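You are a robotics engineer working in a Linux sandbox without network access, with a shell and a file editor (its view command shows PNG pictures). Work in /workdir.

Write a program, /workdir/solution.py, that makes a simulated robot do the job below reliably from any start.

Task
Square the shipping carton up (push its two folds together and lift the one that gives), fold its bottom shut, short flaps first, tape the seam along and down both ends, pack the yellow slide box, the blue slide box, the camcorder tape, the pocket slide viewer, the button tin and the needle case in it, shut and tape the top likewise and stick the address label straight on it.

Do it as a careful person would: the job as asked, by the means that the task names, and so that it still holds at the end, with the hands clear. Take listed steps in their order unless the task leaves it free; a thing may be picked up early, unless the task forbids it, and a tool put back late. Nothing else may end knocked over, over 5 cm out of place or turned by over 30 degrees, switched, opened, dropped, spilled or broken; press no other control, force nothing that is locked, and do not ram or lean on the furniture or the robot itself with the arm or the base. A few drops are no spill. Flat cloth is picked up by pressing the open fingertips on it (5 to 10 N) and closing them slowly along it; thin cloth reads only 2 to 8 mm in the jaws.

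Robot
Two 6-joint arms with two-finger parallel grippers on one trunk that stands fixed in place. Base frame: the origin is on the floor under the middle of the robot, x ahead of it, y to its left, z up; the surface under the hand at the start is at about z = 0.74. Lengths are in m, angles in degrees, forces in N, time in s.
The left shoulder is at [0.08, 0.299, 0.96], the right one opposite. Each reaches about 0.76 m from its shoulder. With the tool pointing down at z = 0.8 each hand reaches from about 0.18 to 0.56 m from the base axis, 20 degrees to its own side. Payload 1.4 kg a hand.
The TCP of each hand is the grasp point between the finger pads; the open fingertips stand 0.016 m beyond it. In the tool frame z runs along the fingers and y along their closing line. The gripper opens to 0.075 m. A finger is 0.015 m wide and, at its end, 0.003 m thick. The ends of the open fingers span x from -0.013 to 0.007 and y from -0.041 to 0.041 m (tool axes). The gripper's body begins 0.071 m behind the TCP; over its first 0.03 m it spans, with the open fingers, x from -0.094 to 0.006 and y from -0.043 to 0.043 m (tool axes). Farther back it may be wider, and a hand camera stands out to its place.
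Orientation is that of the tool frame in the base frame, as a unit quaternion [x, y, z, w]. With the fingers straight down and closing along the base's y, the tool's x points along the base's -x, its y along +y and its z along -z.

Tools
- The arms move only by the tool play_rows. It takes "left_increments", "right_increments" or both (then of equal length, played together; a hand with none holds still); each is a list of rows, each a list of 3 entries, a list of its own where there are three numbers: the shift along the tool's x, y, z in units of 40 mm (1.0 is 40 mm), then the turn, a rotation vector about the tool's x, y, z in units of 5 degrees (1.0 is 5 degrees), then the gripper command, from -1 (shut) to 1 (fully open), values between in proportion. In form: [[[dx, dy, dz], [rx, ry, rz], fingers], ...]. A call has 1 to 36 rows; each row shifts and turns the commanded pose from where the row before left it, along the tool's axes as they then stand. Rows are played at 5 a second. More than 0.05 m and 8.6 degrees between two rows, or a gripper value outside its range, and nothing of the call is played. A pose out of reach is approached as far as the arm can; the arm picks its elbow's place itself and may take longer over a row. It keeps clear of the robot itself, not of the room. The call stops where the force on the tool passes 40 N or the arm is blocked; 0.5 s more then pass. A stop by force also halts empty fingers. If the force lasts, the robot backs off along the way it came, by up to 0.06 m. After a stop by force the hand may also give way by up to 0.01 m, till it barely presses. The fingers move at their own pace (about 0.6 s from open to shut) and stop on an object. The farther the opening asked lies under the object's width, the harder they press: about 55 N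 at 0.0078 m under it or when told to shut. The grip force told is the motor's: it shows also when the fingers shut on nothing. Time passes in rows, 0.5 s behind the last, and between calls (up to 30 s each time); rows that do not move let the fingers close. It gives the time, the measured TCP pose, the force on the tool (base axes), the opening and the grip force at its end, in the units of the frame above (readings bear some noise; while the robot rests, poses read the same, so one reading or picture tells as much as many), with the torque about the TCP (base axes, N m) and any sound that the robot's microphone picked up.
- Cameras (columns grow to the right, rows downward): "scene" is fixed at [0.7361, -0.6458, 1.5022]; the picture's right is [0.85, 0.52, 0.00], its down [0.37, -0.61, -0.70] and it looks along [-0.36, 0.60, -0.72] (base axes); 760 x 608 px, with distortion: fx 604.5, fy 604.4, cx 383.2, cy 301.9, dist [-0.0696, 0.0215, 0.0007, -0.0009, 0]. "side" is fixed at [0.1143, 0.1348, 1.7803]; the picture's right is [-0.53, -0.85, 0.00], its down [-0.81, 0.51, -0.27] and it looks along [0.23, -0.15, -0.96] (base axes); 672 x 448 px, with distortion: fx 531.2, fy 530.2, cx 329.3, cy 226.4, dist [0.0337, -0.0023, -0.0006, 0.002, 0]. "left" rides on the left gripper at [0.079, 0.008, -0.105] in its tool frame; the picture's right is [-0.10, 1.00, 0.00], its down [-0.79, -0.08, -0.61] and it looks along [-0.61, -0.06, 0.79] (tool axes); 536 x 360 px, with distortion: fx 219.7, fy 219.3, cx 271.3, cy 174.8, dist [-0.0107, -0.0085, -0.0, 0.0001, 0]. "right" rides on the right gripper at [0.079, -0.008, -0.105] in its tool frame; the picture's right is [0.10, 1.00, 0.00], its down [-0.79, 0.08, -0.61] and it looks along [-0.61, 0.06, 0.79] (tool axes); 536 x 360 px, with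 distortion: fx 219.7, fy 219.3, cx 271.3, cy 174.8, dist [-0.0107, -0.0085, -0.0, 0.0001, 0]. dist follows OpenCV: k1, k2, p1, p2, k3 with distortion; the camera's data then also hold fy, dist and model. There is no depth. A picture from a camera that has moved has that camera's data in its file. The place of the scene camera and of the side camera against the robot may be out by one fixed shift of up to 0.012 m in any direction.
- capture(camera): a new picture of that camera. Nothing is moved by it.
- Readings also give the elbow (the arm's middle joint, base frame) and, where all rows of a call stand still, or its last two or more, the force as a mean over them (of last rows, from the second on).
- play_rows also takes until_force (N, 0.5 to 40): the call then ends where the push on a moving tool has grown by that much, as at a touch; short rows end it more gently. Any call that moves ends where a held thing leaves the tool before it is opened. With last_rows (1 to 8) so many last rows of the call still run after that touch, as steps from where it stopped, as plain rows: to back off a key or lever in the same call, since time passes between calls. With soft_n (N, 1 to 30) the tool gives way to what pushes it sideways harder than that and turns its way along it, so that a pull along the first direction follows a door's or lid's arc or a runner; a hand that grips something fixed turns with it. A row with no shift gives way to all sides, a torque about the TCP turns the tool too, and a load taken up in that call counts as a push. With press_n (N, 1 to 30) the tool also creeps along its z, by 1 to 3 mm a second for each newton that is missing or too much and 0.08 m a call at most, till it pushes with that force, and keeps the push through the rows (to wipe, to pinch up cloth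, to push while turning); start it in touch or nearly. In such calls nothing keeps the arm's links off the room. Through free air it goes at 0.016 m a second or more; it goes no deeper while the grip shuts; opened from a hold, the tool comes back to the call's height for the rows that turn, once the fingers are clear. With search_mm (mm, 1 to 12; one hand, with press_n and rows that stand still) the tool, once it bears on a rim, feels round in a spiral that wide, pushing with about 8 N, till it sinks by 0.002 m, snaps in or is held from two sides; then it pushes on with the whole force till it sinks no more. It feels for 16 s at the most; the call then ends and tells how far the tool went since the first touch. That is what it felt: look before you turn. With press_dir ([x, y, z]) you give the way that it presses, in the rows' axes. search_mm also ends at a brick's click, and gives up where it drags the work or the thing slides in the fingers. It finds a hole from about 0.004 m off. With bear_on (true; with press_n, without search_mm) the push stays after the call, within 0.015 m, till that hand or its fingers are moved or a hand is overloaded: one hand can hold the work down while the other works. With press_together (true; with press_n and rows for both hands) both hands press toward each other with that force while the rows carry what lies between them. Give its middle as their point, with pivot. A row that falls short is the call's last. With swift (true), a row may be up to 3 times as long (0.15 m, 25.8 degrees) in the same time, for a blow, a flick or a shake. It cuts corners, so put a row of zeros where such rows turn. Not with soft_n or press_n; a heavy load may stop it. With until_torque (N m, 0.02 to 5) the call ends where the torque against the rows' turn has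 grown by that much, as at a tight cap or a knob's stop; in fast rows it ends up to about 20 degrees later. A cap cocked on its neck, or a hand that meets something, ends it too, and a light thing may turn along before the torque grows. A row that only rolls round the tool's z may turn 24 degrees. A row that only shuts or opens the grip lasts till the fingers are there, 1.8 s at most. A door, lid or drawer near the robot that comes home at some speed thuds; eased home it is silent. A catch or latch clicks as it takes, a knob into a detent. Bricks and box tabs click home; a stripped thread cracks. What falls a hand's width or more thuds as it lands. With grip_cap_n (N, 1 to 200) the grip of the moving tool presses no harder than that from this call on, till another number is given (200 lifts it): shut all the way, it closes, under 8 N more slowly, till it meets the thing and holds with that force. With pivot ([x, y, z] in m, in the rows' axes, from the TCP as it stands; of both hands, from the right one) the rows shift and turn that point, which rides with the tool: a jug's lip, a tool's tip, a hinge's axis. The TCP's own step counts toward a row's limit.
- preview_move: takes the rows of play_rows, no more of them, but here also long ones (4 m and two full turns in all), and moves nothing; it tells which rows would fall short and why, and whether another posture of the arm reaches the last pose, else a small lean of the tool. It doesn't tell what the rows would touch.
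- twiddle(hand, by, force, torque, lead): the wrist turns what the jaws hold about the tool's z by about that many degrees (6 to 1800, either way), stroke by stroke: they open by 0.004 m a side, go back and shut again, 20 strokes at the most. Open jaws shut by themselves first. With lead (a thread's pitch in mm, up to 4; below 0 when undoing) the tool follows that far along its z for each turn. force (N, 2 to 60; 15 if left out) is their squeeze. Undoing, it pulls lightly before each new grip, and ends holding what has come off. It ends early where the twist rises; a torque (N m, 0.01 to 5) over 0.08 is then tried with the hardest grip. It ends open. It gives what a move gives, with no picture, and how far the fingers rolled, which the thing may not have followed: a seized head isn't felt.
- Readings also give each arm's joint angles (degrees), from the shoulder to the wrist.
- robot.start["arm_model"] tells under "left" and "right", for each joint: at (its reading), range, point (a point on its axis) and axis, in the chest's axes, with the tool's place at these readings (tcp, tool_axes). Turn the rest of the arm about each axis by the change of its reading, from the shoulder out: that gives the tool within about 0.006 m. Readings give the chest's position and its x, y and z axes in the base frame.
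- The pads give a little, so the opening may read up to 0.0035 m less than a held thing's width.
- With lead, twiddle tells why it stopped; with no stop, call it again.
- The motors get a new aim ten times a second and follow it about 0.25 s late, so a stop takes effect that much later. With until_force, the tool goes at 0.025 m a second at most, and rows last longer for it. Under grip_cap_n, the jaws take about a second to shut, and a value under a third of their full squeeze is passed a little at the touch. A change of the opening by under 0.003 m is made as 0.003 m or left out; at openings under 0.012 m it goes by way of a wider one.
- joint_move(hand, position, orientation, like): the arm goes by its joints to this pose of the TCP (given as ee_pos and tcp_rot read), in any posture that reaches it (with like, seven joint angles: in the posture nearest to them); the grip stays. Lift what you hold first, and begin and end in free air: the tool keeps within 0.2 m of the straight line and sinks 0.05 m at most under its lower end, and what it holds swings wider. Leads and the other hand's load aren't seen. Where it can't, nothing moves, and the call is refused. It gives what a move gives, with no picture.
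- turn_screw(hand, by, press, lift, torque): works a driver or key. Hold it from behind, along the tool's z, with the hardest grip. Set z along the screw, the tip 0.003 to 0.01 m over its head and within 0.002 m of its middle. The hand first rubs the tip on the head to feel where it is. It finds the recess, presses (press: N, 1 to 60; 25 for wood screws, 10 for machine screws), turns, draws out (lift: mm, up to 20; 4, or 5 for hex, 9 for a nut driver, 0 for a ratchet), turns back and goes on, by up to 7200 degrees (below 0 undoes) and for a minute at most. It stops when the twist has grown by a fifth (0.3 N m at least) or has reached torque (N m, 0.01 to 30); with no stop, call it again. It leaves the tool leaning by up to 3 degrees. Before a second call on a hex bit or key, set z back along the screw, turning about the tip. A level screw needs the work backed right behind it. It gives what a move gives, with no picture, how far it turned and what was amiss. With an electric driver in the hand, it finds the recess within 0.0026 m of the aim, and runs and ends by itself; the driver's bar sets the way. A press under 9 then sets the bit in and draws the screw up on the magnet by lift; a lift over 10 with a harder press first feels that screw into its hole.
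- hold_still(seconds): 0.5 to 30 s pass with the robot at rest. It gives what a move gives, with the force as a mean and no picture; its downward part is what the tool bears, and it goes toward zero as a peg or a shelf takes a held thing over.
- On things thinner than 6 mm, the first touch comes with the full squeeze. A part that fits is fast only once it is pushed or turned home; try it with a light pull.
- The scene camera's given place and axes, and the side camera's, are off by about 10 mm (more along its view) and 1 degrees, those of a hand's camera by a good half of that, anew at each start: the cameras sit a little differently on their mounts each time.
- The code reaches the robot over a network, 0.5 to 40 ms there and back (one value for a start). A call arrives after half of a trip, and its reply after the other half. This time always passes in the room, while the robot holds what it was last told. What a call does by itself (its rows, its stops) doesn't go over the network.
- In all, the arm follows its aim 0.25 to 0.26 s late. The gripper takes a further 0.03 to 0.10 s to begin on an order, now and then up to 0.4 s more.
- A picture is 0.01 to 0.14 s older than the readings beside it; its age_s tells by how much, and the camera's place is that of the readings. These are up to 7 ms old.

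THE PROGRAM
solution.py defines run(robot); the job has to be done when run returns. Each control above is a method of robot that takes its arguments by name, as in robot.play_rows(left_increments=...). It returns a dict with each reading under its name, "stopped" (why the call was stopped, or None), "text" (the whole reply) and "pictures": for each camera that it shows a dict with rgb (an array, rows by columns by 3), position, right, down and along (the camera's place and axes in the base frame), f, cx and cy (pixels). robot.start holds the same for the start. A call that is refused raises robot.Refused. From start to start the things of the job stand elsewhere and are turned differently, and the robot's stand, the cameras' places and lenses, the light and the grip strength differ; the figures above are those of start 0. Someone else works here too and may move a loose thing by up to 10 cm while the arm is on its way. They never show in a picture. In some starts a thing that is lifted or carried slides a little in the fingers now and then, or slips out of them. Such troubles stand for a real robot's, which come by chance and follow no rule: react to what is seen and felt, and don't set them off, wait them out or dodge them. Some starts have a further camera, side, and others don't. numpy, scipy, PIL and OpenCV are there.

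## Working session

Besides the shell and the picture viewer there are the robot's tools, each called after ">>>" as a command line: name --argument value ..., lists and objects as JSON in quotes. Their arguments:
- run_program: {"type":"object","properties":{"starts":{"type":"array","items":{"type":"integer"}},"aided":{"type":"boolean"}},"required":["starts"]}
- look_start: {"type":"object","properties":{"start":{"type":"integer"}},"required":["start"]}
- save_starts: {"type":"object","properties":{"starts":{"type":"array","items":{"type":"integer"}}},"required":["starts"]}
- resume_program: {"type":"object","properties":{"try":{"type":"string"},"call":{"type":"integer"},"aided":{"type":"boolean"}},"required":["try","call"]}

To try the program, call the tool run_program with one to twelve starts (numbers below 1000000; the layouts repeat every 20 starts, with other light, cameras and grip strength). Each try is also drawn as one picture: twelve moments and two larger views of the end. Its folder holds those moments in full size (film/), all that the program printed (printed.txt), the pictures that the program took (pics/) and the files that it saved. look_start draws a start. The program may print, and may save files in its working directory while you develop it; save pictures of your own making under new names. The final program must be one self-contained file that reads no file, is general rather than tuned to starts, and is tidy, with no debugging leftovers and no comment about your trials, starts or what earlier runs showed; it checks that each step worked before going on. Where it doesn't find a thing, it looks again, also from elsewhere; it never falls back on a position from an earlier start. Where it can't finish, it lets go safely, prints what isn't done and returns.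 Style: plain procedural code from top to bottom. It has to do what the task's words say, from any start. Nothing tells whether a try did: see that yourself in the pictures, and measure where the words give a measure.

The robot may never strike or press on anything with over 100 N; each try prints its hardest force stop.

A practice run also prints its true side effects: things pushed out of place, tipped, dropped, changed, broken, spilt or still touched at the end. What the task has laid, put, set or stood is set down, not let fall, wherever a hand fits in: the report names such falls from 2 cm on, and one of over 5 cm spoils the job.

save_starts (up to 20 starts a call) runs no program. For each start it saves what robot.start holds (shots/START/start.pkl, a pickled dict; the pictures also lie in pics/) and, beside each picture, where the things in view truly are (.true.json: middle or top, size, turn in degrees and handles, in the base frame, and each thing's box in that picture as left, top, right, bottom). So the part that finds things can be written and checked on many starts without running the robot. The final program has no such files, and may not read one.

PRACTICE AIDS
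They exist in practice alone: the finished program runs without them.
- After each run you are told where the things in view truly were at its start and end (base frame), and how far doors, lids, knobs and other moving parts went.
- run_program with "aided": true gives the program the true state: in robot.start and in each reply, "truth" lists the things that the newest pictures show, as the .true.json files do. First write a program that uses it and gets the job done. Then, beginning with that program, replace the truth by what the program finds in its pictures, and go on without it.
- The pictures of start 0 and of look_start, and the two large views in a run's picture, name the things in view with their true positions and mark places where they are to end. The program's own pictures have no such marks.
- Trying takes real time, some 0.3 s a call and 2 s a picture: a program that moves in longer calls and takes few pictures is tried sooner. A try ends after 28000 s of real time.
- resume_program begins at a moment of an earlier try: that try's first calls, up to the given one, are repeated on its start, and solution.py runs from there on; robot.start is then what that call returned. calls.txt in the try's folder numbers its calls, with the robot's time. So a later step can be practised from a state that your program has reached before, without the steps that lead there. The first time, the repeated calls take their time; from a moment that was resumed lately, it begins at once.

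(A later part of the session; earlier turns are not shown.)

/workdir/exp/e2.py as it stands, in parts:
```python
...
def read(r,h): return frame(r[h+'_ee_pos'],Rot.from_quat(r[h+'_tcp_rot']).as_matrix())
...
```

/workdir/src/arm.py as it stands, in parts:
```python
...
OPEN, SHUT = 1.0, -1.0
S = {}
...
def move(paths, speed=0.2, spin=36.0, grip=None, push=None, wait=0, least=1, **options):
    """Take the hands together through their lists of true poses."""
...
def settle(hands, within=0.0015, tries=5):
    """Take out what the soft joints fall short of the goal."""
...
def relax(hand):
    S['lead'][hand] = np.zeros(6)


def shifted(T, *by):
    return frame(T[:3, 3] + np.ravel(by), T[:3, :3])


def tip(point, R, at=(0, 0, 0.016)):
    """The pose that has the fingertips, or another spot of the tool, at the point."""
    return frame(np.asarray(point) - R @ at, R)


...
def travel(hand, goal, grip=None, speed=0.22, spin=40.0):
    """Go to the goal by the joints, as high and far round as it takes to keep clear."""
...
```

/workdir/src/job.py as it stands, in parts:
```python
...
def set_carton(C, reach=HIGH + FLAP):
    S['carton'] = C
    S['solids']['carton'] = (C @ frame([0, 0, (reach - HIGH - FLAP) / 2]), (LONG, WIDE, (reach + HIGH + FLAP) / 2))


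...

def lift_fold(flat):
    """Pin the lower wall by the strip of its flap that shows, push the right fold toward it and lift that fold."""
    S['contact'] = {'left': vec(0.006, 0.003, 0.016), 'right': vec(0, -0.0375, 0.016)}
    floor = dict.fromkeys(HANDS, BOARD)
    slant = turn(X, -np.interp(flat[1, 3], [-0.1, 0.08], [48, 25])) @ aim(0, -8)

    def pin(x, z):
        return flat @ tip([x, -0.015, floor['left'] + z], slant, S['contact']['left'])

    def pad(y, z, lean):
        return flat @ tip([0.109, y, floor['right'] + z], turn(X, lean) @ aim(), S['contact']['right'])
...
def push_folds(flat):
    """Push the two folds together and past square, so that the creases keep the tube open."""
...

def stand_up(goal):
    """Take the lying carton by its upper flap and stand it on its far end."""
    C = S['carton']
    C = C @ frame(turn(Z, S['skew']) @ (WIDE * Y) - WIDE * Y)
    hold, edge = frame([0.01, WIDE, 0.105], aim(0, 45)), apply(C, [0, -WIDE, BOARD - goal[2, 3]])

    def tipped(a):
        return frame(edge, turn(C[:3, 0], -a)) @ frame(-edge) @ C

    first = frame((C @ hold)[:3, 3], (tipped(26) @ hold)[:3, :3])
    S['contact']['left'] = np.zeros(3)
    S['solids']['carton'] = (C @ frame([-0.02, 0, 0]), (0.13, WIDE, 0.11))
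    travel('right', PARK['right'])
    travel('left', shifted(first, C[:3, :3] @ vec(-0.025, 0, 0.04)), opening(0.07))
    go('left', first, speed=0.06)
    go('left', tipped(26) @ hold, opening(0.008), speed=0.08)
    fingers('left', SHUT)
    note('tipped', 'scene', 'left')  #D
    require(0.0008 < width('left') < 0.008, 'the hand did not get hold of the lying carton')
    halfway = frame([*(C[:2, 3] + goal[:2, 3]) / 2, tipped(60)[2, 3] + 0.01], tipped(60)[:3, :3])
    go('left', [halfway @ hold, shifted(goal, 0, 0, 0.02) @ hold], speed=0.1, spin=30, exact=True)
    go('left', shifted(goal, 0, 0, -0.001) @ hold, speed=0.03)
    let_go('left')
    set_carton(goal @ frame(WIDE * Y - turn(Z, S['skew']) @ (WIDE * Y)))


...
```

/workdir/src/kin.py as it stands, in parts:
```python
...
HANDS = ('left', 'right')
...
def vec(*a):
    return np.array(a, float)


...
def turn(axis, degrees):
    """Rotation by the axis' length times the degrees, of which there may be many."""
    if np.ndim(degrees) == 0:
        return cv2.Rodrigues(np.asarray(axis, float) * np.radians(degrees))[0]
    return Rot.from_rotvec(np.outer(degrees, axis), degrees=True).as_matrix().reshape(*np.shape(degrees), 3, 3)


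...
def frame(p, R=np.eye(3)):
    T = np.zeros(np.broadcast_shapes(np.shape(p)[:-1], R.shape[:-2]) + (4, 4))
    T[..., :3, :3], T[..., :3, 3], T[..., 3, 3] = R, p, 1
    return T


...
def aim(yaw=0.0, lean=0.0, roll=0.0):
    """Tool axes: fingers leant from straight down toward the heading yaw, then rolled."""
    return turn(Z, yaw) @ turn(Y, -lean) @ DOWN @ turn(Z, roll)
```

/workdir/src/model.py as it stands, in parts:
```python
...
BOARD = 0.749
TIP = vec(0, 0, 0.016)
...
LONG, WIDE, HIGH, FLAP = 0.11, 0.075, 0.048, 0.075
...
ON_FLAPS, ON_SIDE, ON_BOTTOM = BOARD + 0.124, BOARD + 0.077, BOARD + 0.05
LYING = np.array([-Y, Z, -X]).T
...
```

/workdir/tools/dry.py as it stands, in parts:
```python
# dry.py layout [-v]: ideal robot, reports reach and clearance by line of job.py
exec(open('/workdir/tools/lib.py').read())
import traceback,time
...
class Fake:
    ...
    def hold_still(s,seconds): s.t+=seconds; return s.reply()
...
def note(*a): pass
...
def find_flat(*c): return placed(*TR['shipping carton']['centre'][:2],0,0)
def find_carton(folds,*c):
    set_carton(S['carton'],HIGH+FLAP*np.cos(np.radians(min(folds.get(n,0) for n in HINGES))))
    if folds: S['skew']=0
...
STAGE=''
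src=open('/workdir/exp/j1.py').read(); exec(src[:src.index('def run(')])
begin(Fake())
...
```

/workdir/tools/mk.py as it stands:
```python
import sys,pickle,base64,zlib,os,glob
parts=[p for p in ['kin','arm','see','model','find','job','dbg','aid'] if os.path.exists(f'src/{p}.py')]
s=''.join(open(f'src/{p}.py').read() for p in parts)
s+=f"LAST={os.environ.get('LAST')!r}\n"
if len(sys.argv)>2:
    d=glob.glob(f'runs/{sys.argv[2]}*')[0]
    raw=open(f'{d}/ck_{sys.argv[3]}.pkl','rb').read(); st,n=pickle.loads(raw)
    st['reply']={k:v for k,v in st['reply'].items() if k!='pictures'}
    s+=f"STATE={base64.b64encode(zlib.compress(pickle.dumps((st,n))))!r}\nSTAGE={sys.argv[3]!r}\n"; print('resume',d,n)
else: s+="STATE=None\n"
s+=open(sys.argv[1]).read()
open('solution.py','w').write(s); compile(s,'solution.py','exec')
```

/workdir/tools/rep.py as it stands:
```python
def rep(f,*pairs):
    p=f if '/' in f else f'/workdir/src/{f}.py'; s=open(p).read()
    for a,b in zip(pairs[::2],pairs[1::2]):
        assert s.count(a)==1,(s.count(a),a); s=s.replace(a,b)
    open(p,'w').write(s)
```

View /workdir/v/m.png

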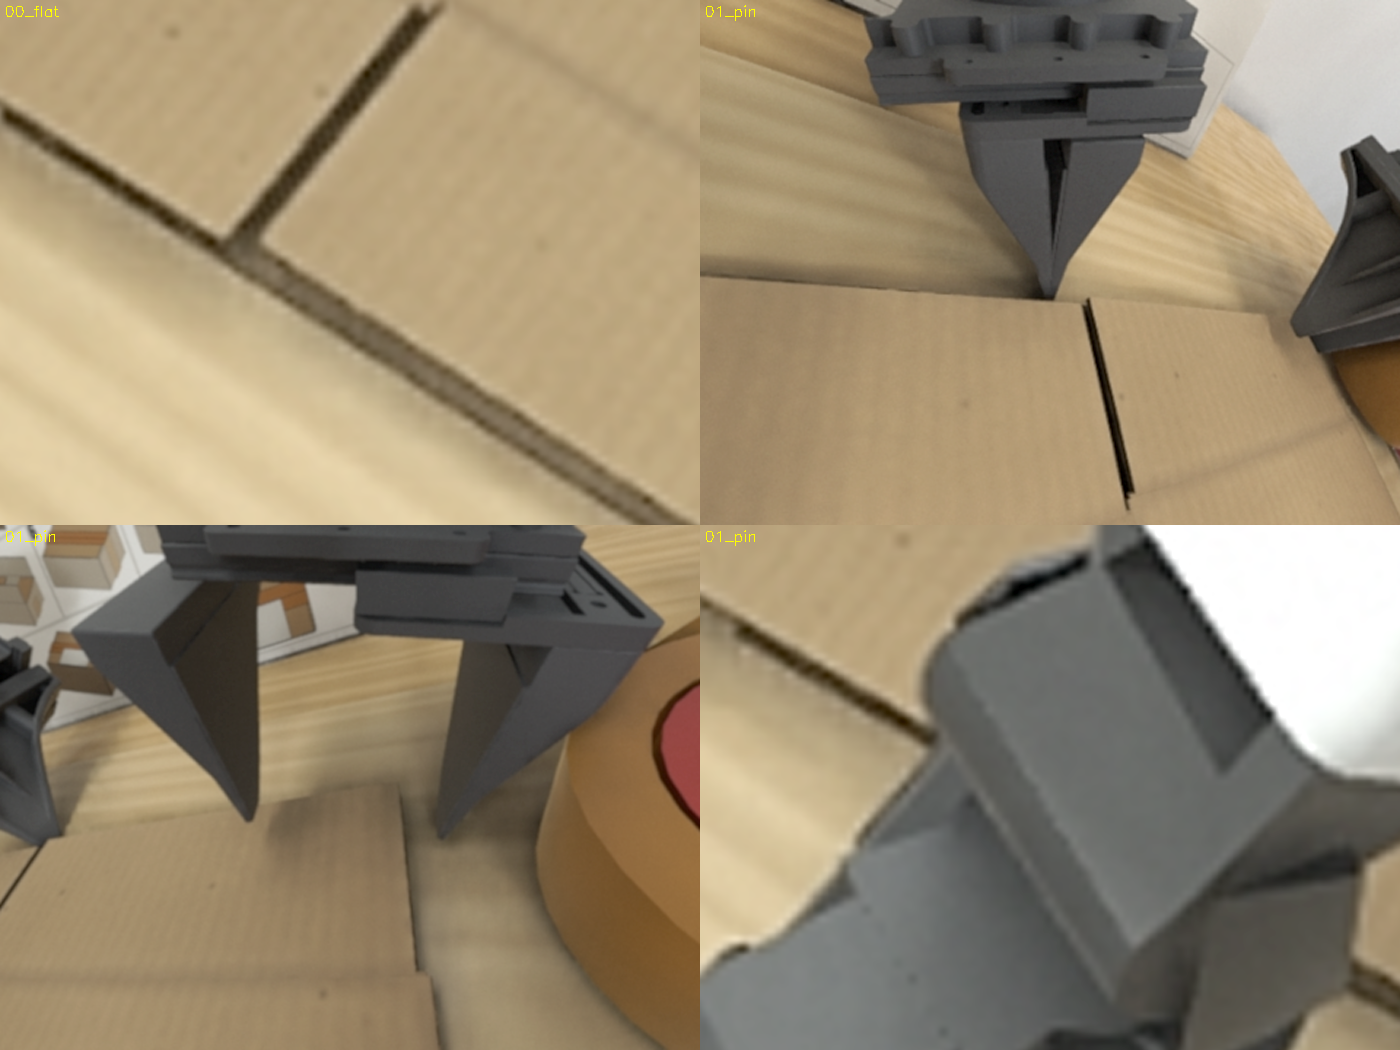

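```bash
cd /workdir && for e in 4 5 8 9; do echo "== e$e"; cat exp/e$e.py; done; for r in 018 019 020 021 022 023; do echo "=== $r"; head -40 runs/$r*/printed.txt | cut -c1-190; done
```

```text
== e4
def run(robot):
    if start(robot) is None:
        pics=survey(); pickle.dump((pics,S['mount']),open('survey.pkl','wb'))
        print(calibrate(pics))
        print(S['offset'],{h:S['mount'][h][:3,3] for h in HANDS})
        check('cal')
    cx,cy,_=S['truth0']['shipping carton']['centre']
    x=cx-0.015
    RL=turn(X,-5)@aim(0,8); RR=turn(X,15)@aim(0,8)
    swing({'left':tip([x,cy+0.122,0.83],RL),'right':tip([x,cy-0.272,0.83],RR)},grip={'left':SHUT,'right':SHUT})
    snap('above',['left','right'])
    for z in (0.765,0.757,0.753,0.749,0.745,0.741,0.737):
        move({'left':tip([x,cy+0.122,z],RL),'right':tip([x,cy-0.272,z],RR)},speed=0.08); print(z); tell('left','right')
    move({'left':tip([x,cy+0.114,0.749],RL),'right':tip([x,cy-0.272,0.752],RR)},speed=0.08)
    check('down')
    for d in (0.0,0.01,0.02,0.03,0.04):
        move({'left':tip([x,cy+0.114-d/2,0.749],RL),'right':tip([x,cy-0.262+d/2,0.752],RR)},speed=0.03); snap('push',['scene']); tell('left','right')
    for a in (5,10,20,30,45,60,75,90):
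        c,s=np.cos(np.radians(a)),np.sin(np.radians(a)); k=0.02*max(0,1-a/60)
        move({'left':tip([x,cy+0.114-k,0.749],turn(X,-a/90*25)@RL),'right':tip([x,cy-0.112-0.15*c+k,0.752+0.143*s],turn(X,a/90*25)@RR)},speed=0.04); snap('lift%d'%a,['scene']); tell('left','right')
    check('sq')
== e5
def run(robot):
    start(robot)
    cx,cy,_=S['truth0']['shipping carton']['centre']
    x=cx-0.03
    RL=turn(X,-42)@aim(0,3); RR=turn(X,15)@aim(0,3)
    move({'left':tip([x,cy+0.145,0.753],turn(X,-30)@aim(0,3)),'right':tip([x,cy-0.27,0.752],RR)},speed=0.08)
    move({'right':tip([x,cy-0.235,0.752],RR)},speed=0.04)
    T=snap('slid',['scene']); cy=T['shipping carton']['centre'][1]
    RR=turn(X,40)@aim(0,3)
    for z in (0.7525,0.754,0.7555,0.757,0.7585):
        move({'left':tip([x,cy+0.118,0.7515],RL),'right':tip([x,cy-0.268,z],RR)},speed=0.05,least=3); settle(HANDS,0.001,2); tell(*HANDS)
        move({'left':tip([x,cy+0.111,0.7515],RL),'right':tip([x,cy-0.261,z],RR)},speed=0.02)
        for F in (10,25):
            move({h:S['goal'][h] for h in HANDS},push={'left':[0,-F,-1],'right':[0,F,1]},least=4)
            T=snap('push',['scene']); tell(*HANDS)
            a=T['shipping carton left wall']['now']
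            if a>4: break
        if a>4: break
        move({h:S['goal'][h] for h in HANDS},least=4)
    check('sq')
== e8
def force(h):
    q=link_angles(h)-droop(h,link_angles(h)); T,P,A=chain(h,q+S['offset'][h])
    tau=np.radians(joints_for(h,S['command'][h])-q)*STIFFNESS
    J=np.cross(A,apply(T,[0,0,0.016])-P); w=1/(np.radians(FRICTION)*STIFFNESS)
    return np.linalg.lstsq(J*w[:,None],tau*w,rcond=None)[0].round(1)
def run(robot):
    start(robot)
    S.setdefault('load',{h:(np.zeros(3),np.zeros(3)) for h in HANDS})
    cx,cy,_=S['truth0']['shipping carton']['centre']
    RL=aim(-30,10); RR=aim(-5,0)
    y=cy-0.15
    def R(x,z): return tip([x+0.006,y,z],RR)
    swing({'left':tip([cx,cy+0.04,0.80],RL),'right':R(cx+0.135,0.82)},grip={'left':SHUT,'right':SHUT})
    move({'left':tip([cx-0.01,cy+0.03,0.759],RL),'right':R(cx+0.135,0.751)},speed=0.08,grip={'left':OPEN})
    move({'left':S['goal']['left']},push={'left':[0,0,-28]},least=3); settle(['right'])
    def arc(a,r,d=0.008): c,s=np.cos(np.radians(a)),np.sin(np.radians(a)); return R(cx+0.047+r*c+d*s,0.759+r*s-d*c)
    for a in (0,10,20,30,45,60):
        c,s=np.cos(np.radians(a)),np.sin(np.radians(a)); N=5*max(0,1-a/60)
        move({'right':arc(a,0.075-0.012*s),'left':S['goal']['left']},speed=0.03,least=4,push={'right':[-N*c,0,-N*s],'left':[N,0,-28]}); snap('lift%d'%a,['right','side']); tell('right'); print(force('right'))
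    check('flap')
    for a in (75,90,105,120,105,90,75,60,45):
        move({'right':R(cx+0.047+0.055/np.tan(np.radians(a))+0.002 if a<=90 else cx+0.047+0.075*np.cos(np.radians(a)),0.815)},speed=0.03); snap('lift%d'%a,['right']); print(force('right'))
    move({'right':R(cx+0.12,0.88)},speed=0.05); snap('back',['right','side'])
    S['robot'].hold_still(seconds=10); snap('back',['scene','side'])
    check('end')
== e9
ROLLER=vec(0.142,-0.037,0)
def gun_at(p,head,b):
    R=turn(Z,head)@turn(Y,b)@turn(X,90)
    return frame(p-R@ROLLER,R)
def gs(name,cams=('scene','side')):
    T=snap(name,cams); g=T.get('red tape gun',{}); G=pose('right')@inverse(S['H'])
    print('   gun',g.get('centre'),g.get('yaw'),g.get('tilt'),'exp',G[:3,3],'roller',apply(G,ROLLER),'F',force('right',apply(inverse(S['H']),ROLLER)),S['reply']['right_ft_force'],S['reply']['right_wrist_torque'],'w',width('right'),[n for n in T if 'tape' in n and n not in('red tape gun','camcorder tape')])
def run(robot):
    st=start(robot)
    cx,cy,_=S['truth0']['shipping carton']['centre']
    head=-90; u=turn(Z,head)@X; p=vec(0.40,cy-0.15,0.773); R='right'
    def load(w): S['load'][R]=(vec(0,0,w),apply(inverse(S['H']),[0.02,0,0]))
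    if st=='cal':
        anchor(R)
        G=frame([0.354,-0.315,0.778],turn(Z,5)); H=S['H']=frame([-0.045,-0.017,-0.002],aim(0,0))
        swing({R:shifted(G@H,0,0,0.07)},grip={R:opening(0.05)})
        go(R,G@H,speed=0.06,exact=True); gs('at',[R,'scene'])
        fingers(R,SHUT); print(S['reply']['right_grasp_force']); gs('grip',['scene'])
        relax(R); go(R,shifted(G@H,0,0,0.12),speed=0.06); gs('lift',['scene',R]); print(force(R,apply(inverse(H),[0.03,0,0]))); tell(R)
        load(5)
        G=frame([0.33,-0.12,0.790],turn(Z,110))
        go(R,[shifted(G@H,0,0,0.08),G@H],speed=0.08); load(0); go(R,shifted(G@H,0,0,-0.003)); fingers(R,opening(0.05)); go(R,shifted(G@H,0,0,0.08))
        g=snap('parked')['red tape gun']; print(g); G=frame(g['centre'],turn(Z,g['yaw']))
        H=S['H']=frame([-0.04,-0.017,-0.002],aim(0,10,180))
        swing({R:shifted(G@H,0,0,0.08)}); go(R,G@H,speed=0.06,exact=True); fingers(R,SHUT); gs('grip',[R,'scene'])
        relax(R); load(5); go(R,shifted(G@H,0,0,0.14),speed=0.06)
        swing({R:gun_at(p+0.05*Z,head,70)@H},speed=0.12,spin=25); settle([R]); gs('over',[R,'scene']); tell(R)
        check('over')
    H=S['H']
    go(R,gun_at(p,head,70)@H,speed=0.04); gs('touch')
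    move({R:S['goal'][R]},push={R:[0,0,-6]},least=3); gs('press')
    for d in (0.02,0.05,0.1):
        go(R,gun_at(p-u*d,head,70)@H,speed=0.04,push={R:[0,0,-6]}); gs('roll',[R,'scene'])
    check('rolled')
    go(R,gun_at(p-u*0.13+Z*0.02,head,70)@H,speed=0.04); gs('up',[R,'scene'])
    go(R,gun_at(p-u*0.15,head,100)@H,speed=0.04); gs('up',[R,'scene'])
    for b in (120,135,145):
        go(R,gun_at(p-u*0.18,head,b)@H,speed=0.06,push={R:[0,0,-4]}); gs('b%d'%b,[R,'scene'])
    go(R,gun_at(p-u*0.21,head,145)@H,speed=0.04,push={R:[0,0,-4]}); gs('pull',[R,'scene'])
    go(R,gun_at(p-u*0.21+Z*0.05,head,130)@H,speed=0.04); gs('off',[R,'scene','side'])
=== 018
      l tip [0.437 0.023 0.749] e[ 2.  1. -3.] f[ -0.1  -0.6 -17.1] F[2.5, -1.9, 16.8] r tip [ 0.416 -0.225  0.751] e[-2. -1. -2.] f[-0.6 -1.4  0.8] F[-0.1, 1.9, 0.7]
0 c [0.312, 0.042, 0.751] -89.0 0 ftf=0 ltf=0 rtf=0 btf=0 rw=2
CHECK pin 64 t 79.5
1 lift2 [0.312, 0.042, 0.751] -89.0 0 ftf=0 ltf=0 rtf=0 btf=0 rw=2
      l tip [0.436 0.022 0.75 ] e[ 2. -0. -3.] f[ -2.1  -3.4 -17.3] F[2.2, 1.8, 14.8] r tip [ 0.412 -0.209  0.753] e[-5.  8.  4.] f[ 0.1  5.9 -3.7] F[-1.5, -5.4, 1.8]
2 lift6 [0.312, 0.042, 0.751] -90.0 0 ftf=0 ltf=1 rtf=1 btf=-2 rw=2
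      l tip [0.436 0.022 0.75 ] e[ 2. -0. -3.] f[ -2.   -3.4 -17.2] F[2.0, 3.5, 16.9] r tip [ 0.412 -0.208  0.76 ] e[-5.  8.  0.] f[-0.1  4.5  3.7] F[0.5, -5.2, -2.4]
3 lift10 [0.312, 0.043, 0.751] -90.0 0 ftf=0 rtf=1 ltf=0 btf=-1 rw=2
      l tip [0.435 0.022 0.75 ] e[ 1. -0. -3.] f[ -2.1  -3.4 -17.2] F[1.0, 3.5, 15.3] r tip [ 0.42  -0.184  0.783] e[ 1. 30. 12.] f[0.  0.5 2.7] F[-1.0, -0.6, 0.2]
4 lift15 [0.312, 0.042, 0.751] -90.0 0 ftf=0 rtf=1 ltf=0 btf=-1 rw=2
      l tip [0.435 0.022 0.75 ] e[ 1. -0. -3.] f[ -2.   -3.4 -17.2] F[1.1, 1.8, 14.2] r tip [ 0.42  -0.182  0.793] e[ 2. 29. 10.] f[-0.2  0.3  2.5] F[-0.2, -0.2, -1.5]
5 lift20 [0.312, 0.042, 0.751] -90.0 0 ftf=0 ltf=0 rtf=1 btf=-1 rw=2 lw=2
      l tip [0.435 0.022 0.75 ] e[ 1. -0. -3.] f[ -2.   -3.4 -17.2] F[1.5, 2.1, 15.1] r tip [ 0.421 -0.177  0.805] e[ 3. 30. 10.] f[-0.3  0.1  2.6] F[-0.1, -0.2, -0.7]
6 lift30 [0.312, 0.042, 0.751] -90.0 0 ftf=0 ltf=0 rtf=1 btf=-1 rw=2 lw=2
      l tip [0.435 0.022 0.75 ] e[ 1. -0. -3.] f[ -2.   -3.4 -17.2] F[2.1, 3.3, 14.1] r tip [ 0.42  -0.165  0.829] e[ 2. 31. 11.] f[-0.1 -0.1  2.1] F[-1.4, 0.0, -1.2]
7 lift40 [0.312, 0.042, 0.751] -90.0 0 ftf=0 ltf=0 rtf=1 btf=-1 lw=2 rw=2
      l tip [0.435 0.022 0.75 ] e[ 1. -0. -3.] f[ -2.1  -3.3 -17.3] F[1.7, 2.9, 14.8] r tip [ 0.421 -0.15   0.851] e[ 2. 31. 12.] f[-0.5 -0.3  0.7] F[-0.6, 0.0, -1.5]
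8 lift50 [0.312, 0.042, 0.751] -90.0 0 ftf=0 ltf=0 btf=-1 rtf=1 lw=2 bw=177
      l tip [0.435 0.021 0.75 ] e[ 1. -1. -3.] f[ -2.1  -3.3 -17.3] F[2.4, 2.0, 14.7] r tip [ 0.422 -0.13   0.87 ] e[ 4. 32. 12.] f[-0.2 -0.4  0.2] F[-0.1, 0.6, -1.9]
CHECK open 80 t 90.8
9 back40 [0.312, 0.042, 0.751] -90.0 0 ftf=0 ltf=0 rtf=1 btf=-1 lw=2
      r tip [ 0.418 -0.197  0.843] e[-0. -9.  3.] f[-0.  -0.6 -0.1] F[1.7, 0.5, 0.9]
10 back30 [0.312, 0.042, 0.751] -90.0 0 ftf=0 ltf=0 rtf=1 btf=-1 lw=2
      r tip [ 0.415 -0.213  0.818] e[ -3. -10.  -1.] f[ 0.1 -0.1 -0.7] F[-0.3, 0.9, 1.0]
11 back20 [0.312, 0.042, 0.751] -90.0 0 ftf=0 ltf=0 rtf=1 btf=-1 lw=2
      r tip [ 0.414 -0.223  0.796] e[-4. -9.  0.] f[ 0.3  0.1 -0.5] F[0.1, -0.8, 1.0]
12 back10 [0.311, 0.042, 0.751] -90.0 0 ftf=0 ltf=0 rtf=1 btf=-1 rw=2
      r tip [ 0.414 -0.231  0.77 ] e[ -4. -10.   0.] f[ 0.1  0.2 -0.4] F[1.3, 0.1, 0.3]
CHECK back 88 t 96.4
=== 019
0 lift2 [0.311, 0.058, 0.751] -90.0 0 rtf=0 ftf=0 btf=0 ltf=0 rw=2 bw=178
      r [ 0.416 -0.192  0.75 ] e[-5 19  5] f[0.1 4.  0.2]
1 lift4 [0.311, 0.058, 0.751] -90.0 0 ftf=0 rtf=1 btf=0 ltf=0 rw=5 bw=174
      r [ 0.416 -0.192  0.761] e[-4 19 10] f[0.1 3.4 3.9]
2 lift6 [0.311, 0.058, 0.751] -90.0 0 ftf=0 rtf=1 btf=0 ltf=0 rw=7 bw=172
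      r [ 0.416 -0.191  0.766] e[-5 19 10] f[-0.1  3.2  4.5]
3 lift10 [0.311, 0.057, 0.751] -90.0 0 ftf=0 rtf=1 ltf=0 btf=0 rw=8 bw=171
      r [ 0.416 -0.192  0.771] e[-5 17  4] f[-0.4  2.6  7.7]
4 lift15 [0.311, 0.057, 0.751] -90.0 0 ftf=0 ltf=0 rtf=1 btf=0 rw=2 bw=178
      r [ 0.412 -0.17   0.796] e[-9 33 18] f[ 0.1 -1.3  4.2]
5 lift20 [0.311, 0.057, 0.751] -90.0 0 ftf=0 ltf=0 rtf=1 btf=0 rw=2 lw=2
      r [ 0.42  -0.167  0.814] e[-2 33 24] f[-0.  -0.6  2.7]
6 lift30 [0.311, 0.057, 0.751] -90.0 0 ftf=0 ltf=0 rtf=1 btf=0 lw=2 rw=2
      r [ 0.418 -0.156  0.837] e[-3 32 24] f[-0.5  0.4 -0. ]
7 lift40 [0.311, 0.057, 0.751] -90.0 0 ftf=0 ltf=0 btf=0 rtf=1 lw=2 bw=178
      r [ 0.418 -0.14   0.859] e[-3 34 25] f[-0.5 -0.2 -0.2]
8 lift50 [0.311, 0.057, 0.751] -90.0 0 ftf=0 ltf=0 btf=0 lw=2 rtf=1 bw=178
      r [ 0.418 -0.122  0.878] e[-4 34 25] f[-0.5 -0.3 -0.3]
CHECK open 89 t 99.3
9 back45 [0.311, 0.057, 0.751] -90.0 0 ftf=0 ltf=0 btf=0 rtf=1 lw=2 bw=178
      r [ 0.418 -0.173  0.86 ] e[-3  3 10] f[-0.1 -1.   0.6]
10 back40 [0.311, 0.057, 0.751] -90.0 0 ftf=0 ltf=0 btf=0 rtf=1 lw=2 rw=2
      r [ 0.419 -0.183  0.848] e[-2  2  7] f[ 0.2  0.  -0.7]
11 back30 [0.311, 0.057, 0.751] -90.0 0 ftf=0 ltf=0 rtf=1 btf=0 lw=2 rw=2
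      r [ 0.419 -0.2    0.826] e[-2  2  7] f[ 0.3  0.3 -0.4]
12 back20 [0.311, 0.057, 0.751] -90.0 0 ftf=0 ltf=0 rtf=1 btf=0 lw=2 rw=2
      r [ 0.419 -0.211  0.802] e[-2  1  6] f[ 0.2  0.5 -0.3]
13 back10 [0.311, 0.057, 0.751] -90.0 0 ftf=0 ltf=0 rtf=1 btf=0 rw=2 lw=2
      r [ 0.42  -0.218  0.777] e[-1  1  7] f[0.3 0.5 0.1]
CHECK back 99 t 106.3
=== 020
      l [0.434 0.03  0.749] e[ 0  7 -4] f[ -2.2  -4.2 -19.6]
0 lift2 [0.31, 0.056, 0.751] -90.0 0 ftf=0 rtf=0 ltf=0 btf=0 rw=2 bw=178
      r [ 0.415 -0.192  0.75 ] e[-3  1  0] f[ 0.   5.7 -4.8]
      l [0.434 0.029 0.749] e[ 0  7 -4] f[ -2.1  -6.  -21.5]
1 lift6 [0.31, 0.056, 0.751] -90.0 0 ftf=0 rtf=1 btf=0 ltf=0 rw=8 bw=171
      r [ 0.414 -0.185  0.761] e[-5  7  1] f[-0.3  8.1  2.9]
      l [0.434 0.029 0.749] e[ 0  7 -4] f[ -2.1  -6.  -21.5]
2 lift12 [0.308, 0.06, 0.753] -92.0 1 ftf=0 rtf=1 btf=0 ltf=0 rw=8 bw=171
      r [ 0.406 -0.184  0.763] e[-12   6 -12] f[0.2 6.5 7.8]
      l [0.43  0.029 0.749] e[-3  7 -4] f[ -1.9  -5.9 -21.8]
3 lift20 [0.306, 0.062, 0.761] -93.0 2 ftf=-2 rtf=1 btf=0 ltf=0 rw=7 bw=172
      r [ 0.4   -0.183  0.774] e[-17   2 -22] f[0.8 7.4 9.6]
      l [0.428 0.029 0.753] e[-5  7  0] f[ -1.7  -6.1 -23.4]
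4 lift30 [0.306, 0.063, 0.769] -93.0 5 ftf=-3 rtf=1 ltf=0 btf=0 rw=6 bw=173
      r [ 0.399 -0.181  0.791] e[-18  -5 -28] f[0.8 8.9 9.9]
      l [0.428 0.031 0.759] e[-5  9  6] f[ -1.7  -6.5 -25.9]
5 lift40 [0.306, 0.065, 0.775] -93.0 8 ftf=-3 rtf=1 ltf=0 btf=0 rw=6 bw=173
      r [ 0.398 -0.177  0.809] e[-18 -15 -33] f[ 1.4 11.1  9.7]
      l [0.428 0.033 0.765] e[-6 10 13] f[ -1.7  -7.  -28. ]
6 lift50 [0.306, 0.067, 0.781] -93.0 10 ftf=-3 rtf=1 ltf=0 btf=0 rw=6 bw=173
      r [ 0.397 -0.174  0.823] e[-19 -28 -38] f[ 1.8 14.1  9.1]
      l [0.428 0.035 0.771] e[-6 12 18] f[ -1.6  -7.5 -30. ]
7 lift60 [0.305, 0.07, 0.785] -94.0 13 ftf=-2 rtf=1 ltf=0 btf=0 rw=6 bw=173
      r [ 0.395 -0.169  0.835] e[-20 -42 -42] f[ 2.6 17.6  8.7]
      l [0.428 0.037 0.774] e[-6 15 22] f[ -1.7  -7.8 -31.6]
CHECK open 117 t 119.5
  STOP 118 stopped in row 4 (left hand): the force on the tool passed its limit at 137 N (the readings are from after the stop); the commanded pose is now the measured one
8 back55 [0.3, 0.065, 0.751] -92.0 0 ftf=0 ltf=0 btf=0 rtf=0 lw=2 rw=2
      r [ 0.404 -0.169  0.842] e[0 0 0] f[ 0.  -0.   0.1]
9 back50 [0.3, 0.065, 0.751] -92.0 0 ftf=0 ltf=0 btf=0 rtf=0 lw=2 bw=178
      r [ 0.414 -0.154  0.85 ] e[ -4  -4 -10] f[ 1.  -0.3  3.7]
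10 back40 [0.3, 0.065, 0.751] -92.0 0 ftf=0 ltf=0 rtf=0 btf=0 lw=2 rw=2
      r [ 0.411 -0.172  0.832] e[-7 -4 -9] f[0.8 0.6 0.4]
11 back30 [0.3, 0.065, 0.751] -92.0 0 ftf=0 ltf=0 rtf=0 btf=0 lw=2 rw=2
      r [ 0.41  -0.186  0.81 ] e[-8 -3 -9] f[1.  0.4 1.5]
12 back20 [0.3, 0.065, 0.751] -92.0 0 ftf=0 ltf=0 rtf=0 btf=0 rw=2 lw=2
      r [ 0.41  -0.199  0.787] e[-8 -4 -9] f[1.1 0.7 1.3]
CHECK back 127 t 126.8
=== 021
  STOP 57 stopped in row 1 (right hand): the force on the tool passed its limit at 41 N (the readings are from after the stop); the commanded pose is now the measured one
  STOP 63 stopped in row 1 (right hand): the force on the tool passed its limit at 46 N (the readings are from after the stop); the commanded pose is now the measured one
      l [0.312 0.154 0.754] e[-1  0  1] f[ 0.5 -3.2 -6.7] r [ 0.323 -0.209  0.766] e[0 0 0] f[0. 0. 0.]
0 at [0.313, 0.038, 0.751] -90.0 0 lw=2 rw=2 bw=178 ltf=0 lbf=0 rtf=0 rbf=0 ftf=0
CHECK at 66 t 79.5
1 F4 [0.313, 0.026, 0.752] -90.0 1 rw=2 lw=2 bw=178 rbf=0 ltf=0 lbf=0 btf=0
      l [0.313 0.143 0.757] e[ 0 -9  4] f[ 0.4 -4.6 -6.5] r [ 0.321 -0.206  0.763] e[8 9 6] f[-0.5  2.8 -3.4]
2 F8 [0.312, 0.015, 0.751] -90.0 0 rw=2 bw=178 lw=2 rbf=0 bbf=0 ltf=0 lbf=0
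      l [0.313 0.126 0.765] e[  0 -26  12] f[ 0.3 -4.1 -5.3] r [ 0.312 -0.194  0.767] e[-1 21  4] f[0.1 0.2 5.4]
3 F14 [0.312, 0.015, 0.751] -90.0 0 bw=178 lw=2 rw=2 rbf=0 bbf=0 ltf=0 lbf=0
      l [0.314 0.104 0.777] e[  1 -48  25] f[ 0.2 -4.2 -4. ] r [ 0.307 -0.171  0.78 ] e[-6 44 17] f[0.3 0.1 4.2]
4 F20 [0.312, 0.015, 0.751] -90.0 0 bw=178 lw=2 rw=2 bbf=0 rbf=0 lbf=0 ltf=0
      l [0.311 0.084 0.792] e[ -2 -68  39] f[ 0.3 -4.5 -3.4] r [ 0.301 -0.152  0.792] e[-12  63  29] f[0.7 0.9 3.5]
5 F25 [0.312, 0.015, 0.751] -90.0 0 lw=2 bw=178 rw=2 bbf=0 lbf=0 rbf=0 ltf=0
      l [0.308 0.069 0.804] e[ -5 -83  52] f[ 0.4 -4.4 -2.1] r [ 0.297 -0.136  0.804] e[-16  79  41] f[0.4 0.9 3.2]
6 F30 [0.312, 0.015, 0.751] -90.0 0 lw=2 bw=178 rw=2 bbf=0 lbf=0 rbf=0 fbf=0
      l [0.303 0.055 0.817] e[-10 -97  65] f[ 0.3 -4.4 -1.4] r [ 0.292 -0.121  0.816] e[-21  94  54] f[0.5 0.6 3.4]
7 F34 [0.312, 0.015, 0.751] -90.0 0 lw=2 bw=178 bbf=0 lbf=0 rw=2 fbf=0 rbf=0
      l [0.3   0.044 0.829] e[ -13 -108   77] f[ 0.1 -3.9 -1. ] r [ 0.287 -0.11   0.827] e[-26 105  65] f[0.6 1.1 3.1]
8 end [0.312, 0.015, 0.751] -90.0 0 lw=2 bw=178 bbf=0 lbf=0 rw=2 fbf=0 rbf=0
CHECK open 82 t 89.5
=== 022
      l [0.293 0.153 0.753] e[ 2 -1  1] f[-0.7 -1.8 -6.2] r [ 0.29  -0.219  0.753] e[-1  0  1] f[-0.   0.6  0. ]
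0 at [0.313, 0.038, 0.751] -89.0 0 lw=2 rw=2 rbf=0 lbf=0 bw=178 bbf=0 ltf=0
CHECK at 65 t 77.8
1 F4 [0.313, 0.038, 0.751] -89.0 0 lw=2 rw=2 rbf=0 lbf=0 bw=178 bbf=0 ltf=0
      l [0.293 0.152 0.753] e[2 0 3] f[ -0.7  -6.4 -11. ] r [ 0.29  -0.219  0.753] e[-1 -4  0] f[ 0.2  5.2 -0.3]
2 F8 [0.313, 0.038, 0.751] -89.0 0 lw=2 rw=2 rbf=0 lbf=0 bw=178 bbf=0 ltf=0
      l [0.293 0.152 0.753] e[2 0 3] f[ -0.6 -10.3 -10.6] r [ 0.29  -0.219  0.753] e[-1 -4  0] f[ 0.3  9.1 -0.3]
3 F14 [0.313, 0.038, 0.751] -89.0 0 lw=2 rw=2 rbf=0 lbf=0 bw=178 bbf=0 ltf=0
      l [0.293 0.152 0.753] e[2 0 3] f[ -0.7 -16.2 -10.3] r [ 0.289 -0.218  0.755] e[-2 -3 -1] f[ 0.6 14.2  4.7]
4 F20 [0.313, 0.038, 0.752] -89.0 1 lw=2 rw=2 rbf=0 lbf=0 bw=178 bbf=0 fbf=0
      l [0.292 0.151 0.753] e[ 1 -1  3] f[ -0.7 -22.2 -10.1] r [ 0.289 -0.217  0.756] e[-2 -2  1] f[ 0.7 20.2  4.1]
5 F25 [0.313, 0.038, 0.752] -89.0 1 lw=2 rw=2 rbf=0 lbf=0 bw=177 bbf=0 fbf=0
      l [0.292 0.151 0.753] e[ 1 -1  3] f[ -0.7 -27.2 -10. ] r [ 0.289 -0.218  0.756] e[-2 -3  1] f[ 0.7 25.2  3.9]
  STOP 76 stopped in row 4 (right hand): the arm was blocked (hand on something outside); the commanded pose is now the measured one
6 F30 [0.313, 0.038, 0.751] -89.0 0 lw=2 rw=2 rbf=0 lbf=0 bw=178 bbf=0 fbf=0
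      l [0.289 0.157 0.753] e[0 0 0] f[0. 0. 0.] r [ 0.285 -0.226  0.756] e[0 0 0] f[0. 0. 0.]
  STOP 78 stopped in row 8 (right hand): the arm was blocked (hand on something outside); the commanded pose is now the measured one
7 F34 [0.315, 0.036, 0.751] -92.0 0 lw=2 rw=2 rbf=0 lbf=0 bw=178 bbf=0 fbf=0
      l [0.292 0.159 0.753] e[0 0 0] f[0. 0. 0.] r [ 0.277 -0.229  0.756] e[0 0 0] f[0. 0. 0.]
8 end [0.315, 0.036, 0.751] -92.0 0 lw=2 rw=2 rbf=0 lbf=0 bw=178 bbf=0 fbf=0
CHECK open 81 t 89.0
=== 023
      l [0.428 0.03  0.752] e[ 0  3 -2] f[ -0.9  -0.8 -15.1] r [ 0.427 -0.217  0.755] e[2 0 2] f[-0.1  0.2 -0.4]
0 c [0.308, 0.042, 0.751] -88.0 0 ftf=0 rtf=0 ltf=0 btf=0 rw=2
CHECK pin 64 t 78.7
1 lift2 [0.308, 0.042, 0.751] -88.0 0 ftf=0 rtf=0 ltf=0 btf=0 rw=2 bw=178
      l [0.427 0.03  0.752] e[-1  3 -2] f[ -1.2  -5.6 -15.2] r [ 0.427 -0.204  0.756] e[2 8 5] f[-0.3  3.9 -3. ]
2 lift6 [0.308, 0.042, 0.751] -88.0 0 ftf=0 rtf=0 ltf=0 btf=0 rw=4 bw=175
      l [0.427 0.03  0.752] e[-1  3 -2] f[ -1.2  -5.6 -15.2] r [ 0.427 -0.204  0.762] e[2 7 1] f[-0.3  4.8  4. ]
3 lift12 None None None ftf=0 rtf=0 ltf=0 btf=0 rw=9 bw=170
      l [0.427 0.03  0.752] e[-1  3 -2] f[ -1.2  -5.6 -15.2] r [ 0.426 -0.202  0.775] e[ 1  7 -1] f[-0.5  4.3  4.7]
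4 lift20 None None None ftf=0 rtf=0 ltf=0 btf=0 rw=18 bw=161 lw=18
      l [0.427 0.03  0.752] e[-1  3 -2] f[ -1.2  -5.6 -15.2] r [ 0.427 -0.196  0.798] e[2 7 2] f[-0.1  4.6  3.7]
5 lift30 None None None ftf=0 rtf=0 ltf=0 btf=0 rw=30 bw=150 lw=30
      l [0.427 0.03  0.752] e[-1  3 -2] f[ -1.1  -5.6 -15.2] r [ 0.426 -0.184  0.825] e[1 9 6] f[-0.4  4.9  2. ]
6 lift40 None None None ftf=0 btf=0 rtf=0 ltf=0 rw=41 bw=138 lw=41
      l [0.427 0.03  0.752] e[-1  3 -2] f[ -1.1  -5.6 -15.2] r [ 0.426 -0.167  0.848] e[ 1 11  8] f[-0.3  4.4  1.5]
7 lift50 None None None ftf=1 btf=0 rtf=0 ltf=0 bw=127 rw=52 lw=52
      l [0.427 0.03  0.752] e[-1  3 -2] f[ -1.1  -5.6 -15.2] r [ 0.427 -0.145  0.867] e[ 2 15  9] f[-0.1  3.6  1.6]
8 lift60 None None None ftf=1 btf=-3 rtf=0 ltf=1 bw=124 rw=55 lw=55
      l [0.427 0.029 0.752] e[-1  2 -2] f[ -1.1  -5.6 -15.2] r [ 0.426 -0.139  0.875] e[ 1 -1  2] f[-0.6  5.9  1.6]
CHECK open 80 t 90.1
9 back55 None None None ftf=0 ltf=1 btf=-1 rtf=0 bw=155 lw=24 rw=24
      r [ 0.424 -0.158  0.866] e[-1 -4 -1] f[ 0.1 -0.3  2.5]
10 back50 None None None ftf=0 ltf=1 btf=-1 rtf=0 lw=15 bw=164 rw=15
      r [ 0.426 -0.167  0.861] e[ 1 -3  2] f[0.2 0.2 1.2]
11 back40 None None None ftf=0 ltf=1 btf=-1 rtf=0 lw=15 bw=164 rw=15
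      r [ 0.427 -0.184  0.843] e[ 2 -2  3] f[-0.   0.5 -0.9]
12 back30 None None None ftf=0 ltf=1 rtf=0 btf=-1 lw=15 rw=15 bw=164
      r [ 0.428 -0.199  0.823] e[ 3 -1  4] f[ 0.2  0.6 -0.6]
13 back20 None None None ftf=0 ltf=1 rtf=0 btf=-1 rw=15 lw=15
      r [ 0.428 -0.209  0.799] e[3 0 4] f[-0.   0.5 -0.8]
CHECK back 90 t 97.0
```

```bash
cd /workdir && cp src/job.py exp/job_pin_version.py.txt && cat > /tmp/p.py <<'EOF'
s=open('/workdir/src/job.py').read()
a=s.index('def lift_fold'); b=s.index('def stand_up')
new='''def square_up(flat):
    """Push the two folds together, lift the right one and take it past square, so that the creases keep the tube open."""
    S['contact'] = {'left': TIP, 'right': vec(0, -0.0375, 0.016)}
    away = vec(0.07, -np.clip(flat[1, 3], 0.08, 0.145))

    def both(a, slack=0.0, share=None):
        share = np.clip((a - 30) / 55, 0, 1) if share is None else share
        x, y = away * share - [0.02, 0]
        c, s = 2 * WIDE * np.cos(np.radians(a)), 2 * WIDE * np.sin(np.radians(a))
        leans = np.interp(share, [0.2, 1], [12, 32]) + np.interp(a, [85, 120], [0, 18]), np.interp(a, [0, 30], [16, 24])
        return {'left': flat @ tip([x, y + 0.114 + slack, BOARD], turn(X, -leans[0]) @ aim(0, 8 * share)),
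                'right': flat @ tip([x, y - 0.111 - c - slack, BOARD + 0.93 * s], turn(X, leans[1]) @ aim(0, 10 * share),
                                    S['contact']['right'])}

    for hand, grip in zip(HANDS, (SHUT, OPEN)):
        travel(hand, shifted(both(0, 0.011)[hand], 0, 0, 0.06), grip)
    move({hand: shifted(both(0, 0.011)[hand], 0, 0, 0.02) for hand in HANDS}, speed=0.08)
    settle(HANDS, 0.002)
    move(both(0, 0.011), speed=0.04, push=dict.fromkeys(HANDS, -4 * Z))
    note('beside', 'scene', 'left', 'right')  #D
    for a, squeeze in ((0, 5), (0, 20), (3, 21), (7, 20), (12, 17), (20, 13), (30, 9), (45, 7), (65, 5), (85, 4), (105, 4), (125, 3)):
        push = {'left': [0, -squeeze, -np.interp(a, [10, 45], [6, 2])], 'right': [0, squeeze, -2 if a == 0 else -a / 50]}
        move(both(a), speed=0.06, push=push, least=4)
        note(f'a{a}', 'scene')  #D
    S['reply'] = S['robot'].hold_still(seconds=8)
    move({hand: [both(a, 0.004, 1)[hand] for a in range(125, 60, -10)] for hand in HANDS}, speed=0.06)
    for hand in HANDS:
        relax(hand)
    move({'left': [shifted(S['goal']['left'], 0, 0.015, 0.03), shifted(S['goal']['left'], 0, 0.03, 0.16)],
          'right': [shifted(S['goal']['right'], 0, -0.03, 0.03), shifted(S['goal']['right'], 0, -0.1, 0.06)]}, speed=0.15)
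    return flat @ frame([away[0], away[1] - 0.02, ON_SIDE], LYING)


'''
open('/workdir/src/job.py','w').write(s[:a]+new+s[b:])
import sys; sys.path.insert(0,'/workdir/tools')
from rep import rep
rep('/workdir/exp/j1.py',"""    lift_fold(flat)
def s_tube():
    set_carton(push_folds(find_flat('left','right'))); find_carton({},'left','right')""","""    set_carton(square_up(flat)); find_carton({},'left','right')""")
EOF
python3 /tmp/p.py; for l in 14 8 5; do python3 tools/dry.py $l; done; LAST=open python3 tools/mk.py exp/j1.py 005 cal
```

```text
14 t 280 calls 179 [margin arms stand things carton]
   open 58 [ 42 286  37 -12 999]
   open 62 [ 42 119  28 -28 999]
   folded 182 [  4  61 191 204  21]
   taped 305/280 [ 35  15  38 272 999]
   taped 309/280 [ 26  11  30 378 999]
FAILED folded the left arm cannot reach a pose on its way (joints [-48.  55. -76.  91.   1.  -2.]) [217]
8 t 156 calls 95 [margin arms stand things carton]
   open 56 [ 46 289  51  -1 999]
   open 58 [ 47 286  39 -12 999]
   open 62 [ 31 117  28 -27 999]
   stood 88 [ 53   9  43 187 999]
   stood 89 [ 53   9  83 200 999]
   stood 93 [ 48  13  88 167 999]
   folded 168/25 [  4  74 198 163  23]
   folded 173/35 [  4 118 181 155 999]
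   folded 182 [  4  64 201 203  21]
5 t 283 calls 179 [margin arms stand things carton]
   open 58 [ 44 285  43 -10 999]
   open 62 [ 38 120  34 -35 999]
   aside 269/255 [ 30 249  42  -1 999]
   folded 182 [  4  60 180 199  22]
   taped 305/280 [ 40  14  33 198 999]
   taped 309/280 [ 28  11  27 286 999]
resume runs/005_start14 51
```

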